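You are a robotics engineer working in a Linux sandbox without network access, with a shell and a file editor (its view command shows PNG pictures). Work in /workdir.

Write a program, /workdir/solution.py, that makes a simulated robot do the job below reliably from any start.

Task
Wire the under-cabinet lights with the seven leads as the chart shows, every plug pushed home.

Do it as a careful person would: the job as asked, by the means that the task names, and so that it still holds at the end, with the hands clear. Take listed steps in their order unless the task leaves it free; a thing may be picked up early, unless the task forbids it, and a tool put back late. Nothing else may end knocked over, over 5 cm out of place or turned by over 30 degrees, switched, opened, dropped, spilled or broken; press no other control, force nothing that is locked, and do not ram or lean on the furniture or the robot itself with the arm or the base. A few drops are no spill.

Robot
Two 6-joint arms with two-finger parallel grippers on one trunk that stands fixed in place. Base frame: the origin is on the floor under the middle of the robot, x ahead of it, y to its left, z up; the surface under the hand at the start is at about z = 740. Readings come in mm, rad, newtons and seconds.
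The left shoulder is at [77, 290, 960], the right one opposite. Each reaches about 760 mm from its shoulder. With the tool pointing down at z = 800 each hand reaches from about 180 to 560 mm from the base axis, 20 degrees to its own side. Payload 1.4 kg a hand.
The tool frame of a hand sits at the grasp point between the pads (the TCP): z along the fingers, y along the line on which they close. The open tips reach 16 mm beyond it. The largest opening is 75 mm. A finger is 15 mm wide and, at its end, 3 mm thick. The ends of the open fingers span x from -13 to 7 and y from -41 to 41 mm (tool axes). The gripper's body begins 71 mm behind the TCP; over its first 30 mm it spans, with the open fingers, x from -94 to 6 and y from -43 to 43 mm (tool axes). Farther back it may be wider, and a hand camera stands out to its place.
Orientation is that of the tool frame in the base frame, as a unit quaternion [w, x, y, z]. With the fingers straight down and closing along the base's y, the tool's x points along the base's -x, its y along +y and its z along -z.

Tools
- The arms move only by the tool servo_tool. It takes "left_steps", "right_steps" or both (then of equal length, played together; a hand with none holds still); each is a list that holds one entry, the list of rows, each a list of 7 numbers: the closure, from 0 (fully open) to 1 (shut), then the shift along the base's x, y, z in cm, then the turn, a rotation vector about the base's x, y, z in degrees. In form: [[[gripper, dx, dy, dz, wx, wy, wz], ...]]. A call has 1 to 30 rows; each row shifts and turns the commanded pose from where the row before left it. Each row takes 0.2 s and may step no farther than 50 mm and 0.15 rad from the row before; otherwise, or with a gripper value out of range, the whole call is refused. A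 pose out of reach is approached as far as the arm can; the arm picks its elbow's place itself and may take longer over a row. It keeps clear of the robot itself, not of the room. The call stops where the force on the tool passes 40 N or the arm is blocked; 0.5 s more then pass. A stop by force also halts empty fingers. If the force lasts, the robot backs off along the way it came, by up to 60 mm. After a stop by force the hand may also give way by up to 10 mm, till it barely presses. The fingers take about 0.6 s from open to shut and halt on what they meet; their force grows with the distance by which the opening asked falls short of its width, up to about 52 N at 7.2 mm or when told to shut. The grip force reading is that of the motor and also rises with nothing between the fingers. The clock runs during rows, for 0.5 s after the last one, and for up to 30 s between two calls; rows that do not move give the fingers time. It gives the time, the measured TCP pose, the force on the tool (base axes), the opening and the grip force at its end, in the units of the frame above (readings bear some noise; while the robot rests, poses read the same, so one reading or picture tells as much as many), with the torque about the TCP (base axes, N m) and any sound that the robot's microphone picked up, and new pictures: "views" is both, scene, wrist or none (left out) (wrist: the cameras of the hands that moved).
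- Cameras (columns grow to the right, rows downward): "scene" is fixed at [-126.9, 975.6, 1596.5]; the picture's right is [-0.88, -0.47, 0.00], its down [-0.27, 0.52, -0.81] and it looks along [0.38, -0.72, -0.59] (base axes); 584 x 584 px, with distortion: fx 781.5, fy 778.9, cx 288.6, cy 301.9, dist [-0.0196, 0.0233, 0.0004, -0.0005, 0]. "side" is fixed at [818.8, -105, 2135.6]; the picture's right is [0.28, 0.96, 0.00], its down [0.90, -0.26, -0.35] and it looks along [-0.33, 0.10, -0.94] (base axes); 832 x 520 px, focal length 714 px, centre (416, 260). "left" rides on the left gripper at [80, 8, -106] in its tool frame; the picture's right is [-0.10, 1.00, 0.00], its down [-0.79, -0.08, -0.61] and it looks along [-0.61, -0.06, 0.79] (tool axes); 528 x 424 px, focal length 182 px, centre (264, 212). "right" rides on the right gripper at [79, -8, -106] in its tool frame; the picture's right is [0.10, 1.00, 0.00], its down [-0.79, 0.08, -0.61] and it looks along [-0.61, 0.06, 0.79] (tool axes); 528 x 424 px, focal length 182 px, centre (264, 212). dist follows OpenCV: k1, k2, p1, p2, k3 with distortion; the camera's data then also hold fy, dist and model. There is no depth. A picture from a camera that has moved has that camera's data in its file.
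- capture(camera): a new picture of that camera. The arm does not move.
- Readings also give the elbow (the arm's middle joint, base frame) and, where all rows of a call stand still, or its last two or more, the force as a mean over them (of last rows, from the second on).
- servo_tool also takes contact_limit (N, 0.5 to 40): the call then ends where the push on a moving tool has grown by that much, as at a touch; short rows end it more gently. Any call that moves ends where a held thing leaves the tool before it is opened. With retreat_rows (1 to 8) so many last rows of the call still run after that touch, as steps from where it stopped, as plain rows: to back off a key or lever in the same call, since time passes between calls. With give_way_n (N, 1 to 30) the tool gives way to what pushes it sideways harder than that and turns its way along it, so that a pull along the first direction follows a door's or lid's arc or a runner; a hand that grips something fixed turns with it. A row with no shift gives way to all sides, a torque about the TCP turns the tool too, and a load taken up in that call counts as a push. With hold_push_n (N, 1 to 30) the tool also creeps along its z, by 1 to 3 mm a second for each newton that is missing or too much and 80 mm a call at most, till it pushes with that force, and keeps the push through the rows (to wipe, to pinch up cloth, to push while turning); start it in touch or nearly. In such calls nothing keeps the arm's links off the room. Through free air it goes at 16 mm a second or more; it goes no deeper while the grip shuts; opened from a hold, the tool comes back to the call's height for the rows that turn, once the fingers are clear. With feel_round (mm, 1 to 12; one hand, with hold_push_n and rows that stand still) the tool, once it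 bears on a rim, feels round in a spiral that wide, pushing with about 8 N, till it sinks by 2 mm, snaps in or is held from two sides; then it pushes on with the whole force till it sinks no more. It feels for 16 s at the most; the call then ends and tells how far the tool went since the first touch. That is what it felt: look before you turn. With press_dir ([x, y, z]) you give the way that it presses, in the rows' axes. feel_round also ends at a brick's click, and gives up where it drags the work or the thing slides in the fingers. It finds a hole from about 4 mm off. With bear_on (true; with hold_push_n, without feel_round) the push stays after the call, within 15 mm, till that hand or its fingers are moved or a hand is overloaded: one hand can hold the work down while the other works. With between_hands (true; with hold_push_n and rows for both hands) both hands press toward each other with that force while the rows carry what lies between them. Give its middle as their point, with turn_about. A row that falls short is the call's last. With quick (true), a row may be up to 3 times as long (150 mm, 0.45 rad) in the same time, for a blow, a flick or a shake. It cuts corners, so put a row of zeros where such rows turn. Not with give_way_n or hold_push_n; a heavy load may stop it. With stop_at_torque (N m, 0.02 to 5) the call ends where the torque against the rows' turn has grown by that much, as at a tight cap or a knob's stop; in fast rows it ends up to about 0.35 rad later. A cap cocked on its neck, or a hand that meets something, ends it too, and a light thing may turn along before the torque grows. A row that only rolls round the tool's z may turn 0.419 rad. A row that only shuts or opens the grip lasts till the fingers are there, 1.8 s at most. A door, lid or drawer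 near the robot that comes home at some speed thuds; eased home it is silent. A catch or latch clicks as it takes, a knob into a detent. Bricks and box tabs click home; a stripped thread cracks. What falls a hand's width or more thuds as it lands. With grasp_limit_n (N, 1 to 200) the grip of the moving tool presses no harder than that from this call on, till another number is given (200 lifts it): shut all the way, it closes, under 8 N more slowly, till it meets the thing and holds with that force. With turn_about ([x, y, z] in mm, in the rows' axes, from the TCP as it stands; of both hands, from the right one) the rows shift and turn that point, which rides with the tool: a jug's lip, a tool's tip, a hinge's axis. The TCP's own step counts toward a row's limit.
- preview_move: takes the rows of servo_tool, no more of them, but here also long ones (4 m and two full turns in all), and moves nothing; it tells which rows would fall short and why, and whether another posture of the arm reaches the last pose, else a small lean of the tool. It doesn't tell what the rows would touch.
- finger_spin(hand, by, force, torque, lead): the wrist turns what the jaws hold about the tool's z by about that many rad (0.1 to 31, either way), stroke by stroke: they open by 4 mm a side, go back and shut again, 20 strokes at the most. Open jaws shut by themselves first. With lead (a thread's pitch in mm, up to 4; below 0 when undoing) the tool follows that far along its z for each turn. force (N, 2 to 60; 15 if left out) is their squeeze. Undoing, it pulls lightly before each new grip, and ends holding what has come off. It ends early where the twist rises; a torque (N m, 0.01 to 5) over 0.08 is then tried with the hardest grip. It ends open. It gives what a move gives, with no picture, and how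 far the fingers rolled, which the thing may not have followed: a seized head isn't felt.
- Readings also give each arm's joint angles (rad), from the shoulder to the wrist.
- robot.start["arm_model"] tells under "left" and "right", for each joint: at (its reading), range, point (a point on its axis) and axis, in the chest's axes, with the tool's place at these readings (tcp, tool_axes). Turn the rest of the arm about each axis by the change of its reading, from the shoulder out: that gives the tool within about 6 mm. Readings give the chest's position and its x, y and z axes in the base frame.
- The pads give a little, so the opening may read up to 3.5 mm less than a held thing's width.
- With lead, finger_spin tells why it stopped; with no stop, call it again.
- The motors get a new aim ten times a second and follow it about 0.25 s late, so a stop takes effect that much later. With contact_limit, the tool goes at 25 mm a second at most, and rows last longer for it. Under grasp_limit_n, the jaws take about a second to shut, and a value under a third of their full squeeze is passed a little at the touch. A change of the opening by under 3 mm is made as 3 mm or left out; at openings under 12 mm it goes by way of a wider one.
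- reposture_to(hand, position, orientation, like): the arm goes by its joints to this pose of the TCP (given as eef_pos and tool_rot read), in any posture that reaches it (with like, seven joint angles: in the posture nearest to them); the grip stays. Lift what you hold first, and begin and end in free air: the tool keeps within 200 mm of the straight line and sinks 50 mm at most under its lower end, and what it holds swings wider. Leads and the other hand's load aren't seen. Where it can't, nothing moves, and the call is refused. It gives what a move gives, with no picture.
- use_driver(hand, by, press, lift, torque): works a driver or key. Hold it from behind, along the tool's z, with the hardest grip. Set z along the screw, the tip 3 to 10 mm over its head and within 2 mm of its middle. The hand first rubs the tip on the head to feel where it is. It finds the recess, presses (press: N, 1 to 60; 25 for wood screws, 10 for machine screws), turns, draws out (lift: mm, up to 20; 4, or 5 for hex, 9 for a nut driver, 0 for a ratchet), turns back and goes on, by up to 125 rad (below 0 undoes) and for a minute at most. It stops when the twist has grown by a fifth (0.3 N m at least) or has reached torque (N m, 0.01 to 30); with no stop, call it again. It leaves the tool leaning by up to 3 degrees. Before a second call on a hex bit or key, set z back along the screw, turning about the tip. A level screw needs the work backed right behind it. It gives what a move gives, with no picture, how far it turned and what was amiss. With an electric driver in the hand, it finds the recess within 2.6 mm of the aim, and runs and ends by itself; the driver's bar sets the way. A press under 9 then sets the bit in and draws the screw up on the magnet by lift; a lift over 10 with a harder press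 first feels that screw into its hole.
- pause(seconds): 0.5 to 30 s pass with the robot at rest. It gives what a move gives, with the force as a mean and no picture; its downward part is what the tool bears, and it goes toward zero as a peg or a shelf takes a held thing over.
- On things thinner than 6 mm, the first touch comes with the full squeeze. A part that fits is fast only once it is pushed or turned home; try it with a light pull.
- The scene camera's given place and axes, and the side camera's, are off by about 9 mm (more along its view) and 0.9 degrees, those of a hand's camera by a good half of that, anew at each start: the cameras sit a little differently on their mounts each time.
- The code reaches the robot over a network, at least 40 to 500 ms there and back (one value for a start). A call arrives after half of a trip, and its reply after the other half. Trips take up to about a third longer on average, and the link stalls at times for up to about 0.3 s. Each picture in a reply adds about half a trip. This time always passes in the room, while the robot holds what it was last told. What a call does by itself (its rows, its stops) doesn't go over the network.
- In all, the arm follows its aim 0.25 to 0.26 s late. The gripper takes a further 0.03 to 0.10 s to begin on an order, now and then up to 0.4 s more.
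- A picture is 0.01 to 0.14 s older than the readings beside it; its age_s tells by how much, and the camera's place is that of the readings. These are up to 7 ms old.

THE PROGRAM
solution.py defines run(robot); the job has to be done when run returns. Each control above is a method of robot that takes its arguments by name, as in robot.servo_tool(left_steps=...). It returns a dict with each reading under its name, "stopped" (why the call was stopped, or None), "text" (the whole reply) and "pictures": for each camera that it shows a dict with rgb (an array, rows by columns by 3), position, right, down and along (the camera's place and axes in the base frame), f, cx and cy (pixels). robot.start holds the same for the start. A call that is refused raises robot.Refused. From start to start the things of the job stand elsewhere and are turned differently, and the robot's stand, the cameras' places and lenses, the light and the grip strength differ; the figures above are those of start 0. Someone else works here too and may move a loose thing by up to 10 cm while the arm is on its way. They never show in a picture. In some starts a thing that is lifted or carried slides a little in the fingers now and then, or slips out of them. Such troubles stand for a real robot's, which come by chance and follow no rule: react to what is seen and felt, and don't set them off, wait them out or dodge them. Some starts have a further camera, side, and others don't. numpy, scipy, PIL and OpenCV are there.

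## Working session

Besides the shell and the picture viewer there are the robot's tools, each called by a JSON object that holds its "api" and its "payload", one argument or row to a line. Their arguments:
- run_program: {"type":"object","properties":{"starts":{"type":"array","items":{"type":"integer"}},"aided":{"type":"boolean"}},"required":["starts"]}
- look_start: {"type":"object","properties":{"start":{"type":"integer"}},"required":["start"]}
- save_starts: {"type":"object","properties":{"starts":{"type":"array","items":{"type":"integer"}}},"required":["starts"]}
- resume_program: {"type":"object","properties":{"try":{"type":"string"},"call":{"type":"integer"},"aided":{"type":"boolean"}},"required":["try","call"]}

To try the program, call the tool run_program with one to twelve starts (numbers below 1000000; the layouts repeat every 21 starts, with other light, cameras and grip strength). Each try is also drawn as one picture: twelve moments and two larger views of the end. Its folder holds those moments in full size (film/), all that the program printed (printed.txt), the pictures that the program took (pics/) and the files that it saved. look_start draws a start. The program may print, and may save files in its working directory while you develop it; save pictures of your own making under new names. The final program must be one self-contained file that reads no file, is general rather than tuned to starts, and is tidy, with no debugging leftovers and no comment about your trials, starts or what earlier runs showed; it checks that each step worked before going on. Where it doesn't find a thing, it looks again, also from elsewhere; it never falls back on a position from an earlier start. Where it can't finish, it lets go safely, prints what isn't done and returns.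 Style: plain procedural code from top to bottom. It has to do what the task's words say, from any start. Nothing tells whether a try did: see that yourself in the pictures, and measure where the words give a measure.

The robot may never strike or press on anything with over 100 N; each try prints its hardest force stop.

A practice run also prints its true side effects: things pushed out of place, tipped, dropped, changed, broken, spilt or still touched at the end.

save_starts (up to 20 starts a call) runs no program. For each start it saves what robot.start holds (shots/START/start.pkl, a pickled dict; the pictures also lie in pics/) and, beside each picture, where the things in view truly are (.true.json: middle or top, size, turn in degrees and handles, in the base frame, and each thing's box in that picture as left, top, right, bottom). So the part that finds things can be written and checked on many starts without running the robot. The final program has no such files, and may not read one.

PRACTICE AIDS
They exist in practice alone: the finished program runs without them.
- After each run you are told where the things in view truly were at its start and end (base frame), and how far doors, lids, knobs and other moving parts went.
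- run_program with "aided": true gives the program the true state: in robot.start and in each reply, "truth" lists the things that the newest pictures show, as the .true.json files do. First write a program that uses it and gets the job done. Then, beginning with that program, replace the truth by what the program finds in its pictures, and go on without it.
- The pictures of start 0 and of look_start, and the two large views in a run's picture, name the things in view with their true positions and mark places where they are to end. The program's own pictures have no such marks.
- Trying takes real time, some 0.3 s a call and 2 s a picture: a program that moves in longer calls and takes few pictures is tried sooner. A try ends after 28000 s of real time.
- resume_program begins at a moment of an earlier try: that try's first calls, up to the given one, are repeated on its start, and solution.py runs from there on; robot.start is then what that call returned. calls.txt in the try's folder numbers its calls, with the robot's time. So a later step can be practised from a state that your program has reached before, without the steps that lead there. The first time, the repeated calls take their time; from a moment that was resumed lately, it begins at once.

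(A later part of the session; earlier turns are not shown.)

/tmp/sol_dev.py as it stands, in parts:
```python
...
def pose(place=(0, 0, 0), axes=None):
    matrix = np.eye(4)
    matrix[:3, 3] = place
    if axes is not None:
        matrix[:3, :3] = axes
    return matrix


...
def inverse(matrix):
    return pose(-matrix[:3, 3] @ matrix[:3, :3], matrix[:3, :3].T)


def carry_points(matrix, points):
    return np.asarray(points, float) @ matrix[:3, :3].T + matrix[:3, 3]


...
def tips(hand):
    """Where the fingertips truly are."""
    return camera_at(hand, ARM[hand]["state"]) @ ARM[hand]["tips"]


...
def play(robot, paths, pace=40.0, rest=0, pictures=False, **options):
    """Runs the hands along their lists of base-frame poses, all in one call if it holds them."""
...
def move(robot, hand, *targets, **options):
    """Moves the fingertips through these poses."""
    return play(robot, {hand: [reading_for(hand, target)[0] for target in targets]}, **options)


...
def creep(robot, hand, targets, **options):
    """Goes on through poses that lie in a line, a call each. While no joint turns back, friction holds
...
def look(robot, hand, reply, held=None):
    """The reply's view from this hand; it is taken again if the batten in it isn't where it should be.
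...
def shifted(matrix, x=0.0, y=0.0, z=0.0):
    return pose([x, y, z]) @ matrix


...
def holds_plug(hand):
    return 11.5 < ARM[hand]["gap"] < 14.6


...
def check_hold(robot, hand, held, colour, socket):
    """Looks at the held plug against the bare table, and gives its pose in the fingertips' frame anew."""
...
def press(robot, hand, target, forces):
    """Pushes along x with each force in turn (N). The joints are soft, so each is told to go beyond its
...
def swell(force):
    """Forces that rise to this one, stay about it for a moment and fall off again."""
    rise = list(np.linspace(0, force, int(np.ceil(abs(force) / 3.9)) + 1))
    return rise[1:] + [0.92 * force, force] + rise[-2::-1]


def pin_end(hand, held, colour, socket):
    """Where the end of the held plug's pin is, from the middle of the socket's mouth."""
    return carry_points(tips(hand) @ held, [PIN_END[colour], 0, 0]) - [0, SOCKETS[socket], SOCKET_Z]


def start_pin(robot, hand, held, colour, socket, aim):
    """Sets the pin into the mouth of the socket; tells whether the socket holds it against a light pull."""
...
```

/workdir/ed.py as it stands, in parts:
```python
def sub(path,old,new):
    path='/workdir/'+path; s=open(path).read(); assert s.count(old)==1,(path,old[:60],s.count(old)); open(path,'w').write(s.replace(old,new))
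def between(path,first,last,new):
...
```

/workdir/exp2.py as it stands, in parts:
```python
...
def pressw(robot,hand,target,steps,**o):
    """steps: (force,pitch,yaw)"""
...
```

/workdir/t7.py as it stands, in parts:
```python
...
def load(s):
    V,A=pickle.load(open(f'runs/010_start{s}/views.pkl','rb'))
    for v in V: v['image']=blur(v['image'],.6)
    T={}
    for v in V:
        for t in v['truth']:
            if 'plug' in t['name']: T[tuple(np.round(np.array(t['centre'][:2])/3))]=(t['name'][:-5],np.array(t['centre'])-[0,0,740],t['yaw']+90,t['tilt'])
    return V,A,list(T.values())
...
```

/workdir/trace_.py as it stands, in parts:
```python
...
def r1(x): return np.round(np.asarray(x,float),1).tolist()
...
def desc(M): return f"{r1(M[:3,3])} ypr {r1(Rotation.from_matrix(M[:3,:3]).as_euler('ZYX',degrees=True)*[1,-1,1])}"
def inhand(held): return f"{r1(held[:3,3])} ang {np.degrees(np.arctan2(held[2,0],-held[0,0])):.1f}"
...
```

```bash
cd /workdir && cat > solution.py <<'E'
import sys; sys.path.insert(0,'/workdir')
from exp2 import *
def run(robot):
    a,hand,home,(held,colour,socket)=pickle.load(open('/workdir/runs/025_start22/push28.pkl','rb')); ARM.update(a)
    def st(): 
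        M=tips(hand)@held; return str(r1(carry_points(M,[PIN_END[colour],0,0])-[0,SOCKETS[socket],41])+r1(Rotation.from_matrix(M[:3,:3]).as_euler('ZYX',degrees=True)[:2]*[1,-1])).replace(' ','')
    for p,y,dz,dy in [(0,0,0,0),(2,0,0,0),(-2,0,0,0),(0,2,0,0),(0,-2,0,0),(0,0,4,0),(0,0,-4,0),(0,0,0,4),(0,0,0,-4),(0,0,0,0),(3,0,0,0),(0,0,0,0)]:
        ARM[hand]['snapped']=False; out=st(); tg=shifted(home,0,dy,dz)
        for f in (12,14,16,18,20,23,26):
            r=pressw(robot,hand,tg,[(x,p,y) for x in swell(f)])
            if ARM[hand]['snapped']: break
        print((p,y,dz,dy),'from',out,'snap' if ARM[hand]['snapped'] else 'none',f,st(),end=' ')
        pressw(robot,hand,home,[(0,0,0)])
        for f in (10,14,18,22,26):
            press(robot,hand,shifted(home,-6),swell(-f))
            if pin_end(hand,held,colour,socket)[0]<3: break
        print('pull',f,st(),ARM[hand]['gap'])
        if not holds_plug(hand): break
        if pin_end(hand,held,colour,socket)[0]<-1:
            held=check_hold(robot,hand,held,colour,socket); home=shifted(pose([SEATED_X,SOCKETS[socket],41])@inverse(held),0,0,1.3)
            if not start_pin(robot,hand,held,colour,socket,(0,1.3)): print('missed'); break
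E
```

```text
(no output)
```

{"api": "resume_program", "payload": {
  "try": "025_start22",
  "call": 28
}}

```text
start 22: the program ran to its end; ended at 492 s after 143 calls; force stops 24, the hardest at 43 N; side effects: uc white0 lead b is still touched; picture: runs/026_start22/film.png
truly, at the start (base frame, mm): white lead middle [305.0, 324.0, 743.0]; white plug middle [407.0, 348.0, 747.0], turned -93.0 degrees; white plug middle [403.0, 288.0, 747.0], turned -93.0 degrees; white lead middle [282.0, 95.0, 743.0]; white plug middle [375.0, 146.0, 747.0], turned -78.0 degrees; white plug middle [387.0, 87.0, 747.0], turned -78.0 degrees; blue lead middle [405.0, 94.0, 745.0]; blue plug middle [515.0, 110.0, 747.0], turned -101.0 degrees; blue plug middle [504.0, 50.0, 747.0], turned -101.0 degrees; white lead middle [391.0, 9.0, 743.0]; white plug middle [494.0, -8.0, 747.0], turned -116.0 degrees; white plug middle [468.0, -62.0, 747.0], turned -116.0 degrees; white lead middle [397.0, -192.0, 743.0]; white plug middle [500.0, -171.0, 747.0], turned -95.0 degrees; white plug middle [495.0, -230.0, 747.0], turned -95.0 degrees; black lead middle [275.0, -215.0, 742.0]
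truly, at the end (base frame, mm): white lead middle [424.0, 244.0, 746.0]; white plug middle [430.0, 363.0, 747.0], turned -29.0 degrees; white plug middle [546.0, 239.0, 790.0], turned -90.0 degrees; white lead middle [282.0, 95.0, 743.0]; white plug middle [375.0, 146.0, 747.0], turned -78.0 degrees; white plug middle [387.0, 87.0, 747.0], turned -78.0 degrees; blue lead middle [405.0, 94.0, 745.0]; blue plug middle [515.0, 110.0, 747.0], turned -101.0 degrees; blue plug middle [504.0, 50.0, 747.0], turned -101.0 degrees; white lead middle [391.0, 9.0, 743.0]; white plug middle [494.0, -8.0, 747.0], turned -116.0 degrees; white plug middle [468.0, -62.0, 747.0], turned -116.0 degrees; white lead middle [397.0, -192.0, 743.0]; white plug middle [500.0, -171.0, 747.0], turned -95.0 degrees; white plug middle [495.0, -230.0, 747.0], turned -95.0 degrees; black lead middle [275.0, -215.0, 742.0]
(0, 0, 0, 0) from [4.0,0.1,0.6,0.1,-0.9] snap 26 [7.9,-0.3,0.5,0.0,-0.2] pull 22 [0.2,-0.9,-1.0,-0.0,0.0] 13.3
(2, 0, 0, 0) from [0.2,-0.9,-1.0,-0.0,0.0] none 26 [-16.2,1.0,-24.2,0.2,-4.1] pull 10 [1.1,0.6,-1.0,0.0,0.2] 13.0
(-2, 0, 0, 0) from [1.1,0.6,-1.0,0.0,0.2] none 26 [-25.8,1.7,-26.0,0.0,-10.9] pull 14 [2.7,-0.4,-5.0,0.1,0.8] 13.0
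(0, 2, 0, 0) from [2.7,-0.4,-5.0,0.1,0.8] none 26 [-18.3,0.8,-27.5,2.2,-6.6] pull 14 [2.9,-0.3,-2.3,0.2,1.3] 13.0
(0, -2, 0, 0) from [2.9,-0.3,-2.3,0.2,1.3] none 26 [-15.0,2.3,-27.7,-1.7,-6.1] pull 26 [3.8,-0.7,-4.6,0.1,0.4] 13.0
(0, 0, 4, 0) from [3.8,-0.7,-4.6,0.1,0.4] none 26 [-14.7,-2.6,-19.9,-0.8,-6.2] pull 26 [5.5,-0.7,-0.6,0.3,1.2] 13.0
(0, 0, -4, 0) from [5.5,-0.7,-0.6,0.3,1.2] none 26 [-15.1,-4.0,-30.3,-0.8,-6.2] pull 26 [6.1,-0.2,-1.0,0.2,1.2] 13.0
(0, 0, 0, 4) from [6.1,-0.2,-1.0,0.2,1.2] none 26 [-10.7,-1.6,-22.5,-1.1,-5.1] pull 26 [8.1,0.4,3.1,0.3,1.6] 13.0
(0, 0, 0, -4) from [8.1,0.4,3.1,0.3,1.6] none 26 [-11.7,-3.5,-18.4,-0.1,-5.1] pull 26 [8.7,-2.1,1.2,0.3,2.1] 13.0
(0, 0, 0, 0) from [8.7,-2.1,1.2,0.3,2.1] none 26 [-10.6,-3.9,-22.2,-0.6,-5.2] pull 18 [-0.3,-0.5,-0.7,-0.0,-0.1] 13.0
(3, 0, 0, 0) from [-0.3,-0.5,-0.7,-0.0,-0.1] none 26 [-4.5,1.2,-4.3,-0.4,0.2] pull 26 [10.3,-2.3,6.2,0.2,2.2] 13.0
(0, 0, 0, 0) from [10.3,-2.3,6.2,0.2,2.2] none 26 [-12.7,-3.2,-10.3,-0.7,-5.1] pull 26 [11.0,-1.5,4.1,0.2,2.5] 13.0
```

```bash
cd /workdir && cat > solution.py <<'E'
import sys; sys.path.insert(0,'/workdir')
from exp2 import *
def run(robot):
    a,hand,home,(held,colour,socket)=pickle.load(open('/workdir/runs/025_start22/push28.pkl','rb')); ARM.update(a)
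    def st(): 
        M=tips(hand)@held; return str(r1(carry_points(M,[PIN_END[colour],0,0])-[0,SOCKETS[socket],41])+r1(Rotation.from_matrix(M[:3,:3]).as_euler('ZYX',degrees=True)[:2]*[1,-1])).replace(' ','')
    V=[(2.5,0,0,0),(0,0,5,0),(-2.5,0,0,0),(0,0,-5,0),(0,2,0,0),(0,-2,0,0),(0,0,0,5),(0,0,0,-5)]
    for cycle in range(9):
        ARM[hand]['snapped']=False; out=st()
        seq=[(16,(0,0,0,0))]*2*(cycle>0)+[(16,V[(k+3*cycle)%8]) for k in range(8)]+[(f,(0,0,0,0)) for f in (20,23,26)]
        for k,(f,(p,y,dz,dy)) in enumerate(seq):
            pressw(robot,hand,shifted(home,0,dy,dz),[(x,p,y) for x in swell(f)]); out+=' %.1f'%pin_end(hand,held,colour,socket)[0]
            if ARM[hand]['snapped']: break
        pressw(robot,hand,home,[(0,0,0)])
        print(out,'snap' if ARM[hand]['snapped'] else 'none',f,(p,y,dz,dy),st(),end=' ')
        for f in (14,18,22,26):
            press(robot,hand,shifted(home,-14),swell(-f))
            if pin_end(hand,held,colour,socket)[0]<0: break
        print('pull',f,ARM[hand]['gap'])
        if not holds_plug(hand) or pin_end(hand,held,colour,socket)[0]>0: break
        move(robot, hand, shifted(tips(hand), -25, 0, 20))
        for aim in AIMS:
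            held=check_hold(robot,hand,held,colour,socket); home=shifted(pose([SEATED_X,SOCKETS[socket],41])@inverse(held),0,*aim); ARM[hand]['snapped']=False
            if start_pin(robot,hand,held,colour,socket,aim): break
            print('missed'); move(robot, hand, shifted(tips(hand), -25, 0, 20))
        print(T.inhand(held),end=' ')
E
```

```text
(no output)
```

{"api": "resume_program", "payload": {
  "try": "025_start22",
  "call": 28
}}

```text
start 22: the program crashed; ended at 385 s after 144 calls; force stops 1, the hardest at 40 N; side effects: uc white0 lead b is still touched; picture: runs/027_start22/film.png
truly, at the start (base frame, mm): white lead middle [305.0, 324.0, 743.0]; white plug middle [407.0, 348.0, 747.0], turned -93.0 degrees; white plug middle [403.0, 288.0, 747.0], turned -93.0 degrees; white lead middle [282.0, 95.0, 743.0]; white plug middle [375.0, 146.0, 747.0], turned -78.0 degrees; white plug middle [387.0, 87.0, 747.0], turned -78.0 degrees; blue lead middle [405.0, 94.0, 745.0]; blue plug middle [515.0, 110.0, 747.0], turned -101.0 degrees; blue plug middle [504.0, 50.0, 747.0], turned -101.0 degrees; white lead middle [391.0, 9.0, 743.0]; white plug middle [494.0, -8.0, 747.0], turned -116.0 degrees; white plug middle [468.0, -62.0, 747.0], turned -116.0 degrees; white lead middle [397.0, -192.0, 743.0]; white plug middle [500.0, -171.0, 747.0], turned -95.0 degrees; white plug middle [495.0, -230.0, 747.0], turned -95.0 degrees; black lead middle [275.0, -215.0, 742.0]
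truly, at the end (base frame, mm): white lead middle [392.0, 259.0, 766.0]; white plug middle [442.0, 369.0, 747.0], turned -35.0 degrees; white plug middle [502.0, 242.0, 817.0], turned -89.0 degrees; white lead middle [282.0, 95.0, 743.0]; white plug middle [375.0, 146.0, 747.0], turned -78.0 degrees; white plug middle [387.0, 87.0, 747.0], turned -78.0 degrees; blue lead middle [405.0, 94.0, 745.0]; blue plug middle [515.0, 110.0, 747.0], turned -101.0 degrees; blue plug middle [504.0, 50.0, 747.0], turned -101.0 degrees; white lead middle [391.0, 9.0, 743.0]; white plug middle [494.0, -8.0, 747.0], turned -116.0 degrees; white plug middle [468.0, -62.0, 747.0], turned -116.0 degrees; white lead middle [397.0, -192.0, 743.0]; white plug middle [500.0, -171.0, 747.0], turned -95.0 degrees; white plug middle [495.0, -230.0, 747.0], turned -95.0 degrees; black lead middle [275.0, -215.0, 742.0]
[4.0,0.1,0.6,0.1,-0.9] 3.9 3.6 3.8 4.1 4.2 4.4 4.5 4.2 4.4 4.2 7.7 snap 26 (0, 0, 0, 0) [8.1,-0.8,0.8,0.1,0.4] pull 18 13.0
missed
missed
missed
missed
missed
missed
[-7.2, 0.1, 0.2] ang 35.4 [-20.1,1.1,16.2,0.6,-0.2] 5.8 6.1 6.4 6.1 6.2 6.4 6.4 6.3 6.4 6.4 6.3 -7.8 -1.3 none 26 (0, 0, 0, 0) [1.6,0.5,-8.0,0.1,-1.1] pull 14 13.0
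missed
missed
missed
missed
missed
[-6.8, 0.1, 0.4] ang 35.2 [0.3,-1.8,-8.6,-0.1,-0.2] 1.3 1.4 1.5 1.5 1.5 1.9 1.3 1.9 1.9 1.8 2.0 -7.6 -13.8 none 26 (0, 0, 0, 0) [1.7,0.8,-8.3,0.1,-1.3] pull 14 13.0
Traceback (most recent call last):
  File "solution.py", line 23, in run
    held=check_hold(robot,hand,held,colour,socket); home=shifted(pose([SEATED_X,SOCKETS[socket],41])@inverse(held),0,*aim); ARM[hand]['snapped']=False
                                                                                                     ~~~~~~~^^^^^^
  File "/tmp/sol_dev.py", line 63, in inverse
    return pose(-matrix[:3, 3] @ matrix[:3, :3], matrix[:3, :3].T)
                 ~~~~~~^^^^^^^
TypeError: 'NoneType' object is not subscriptable
```

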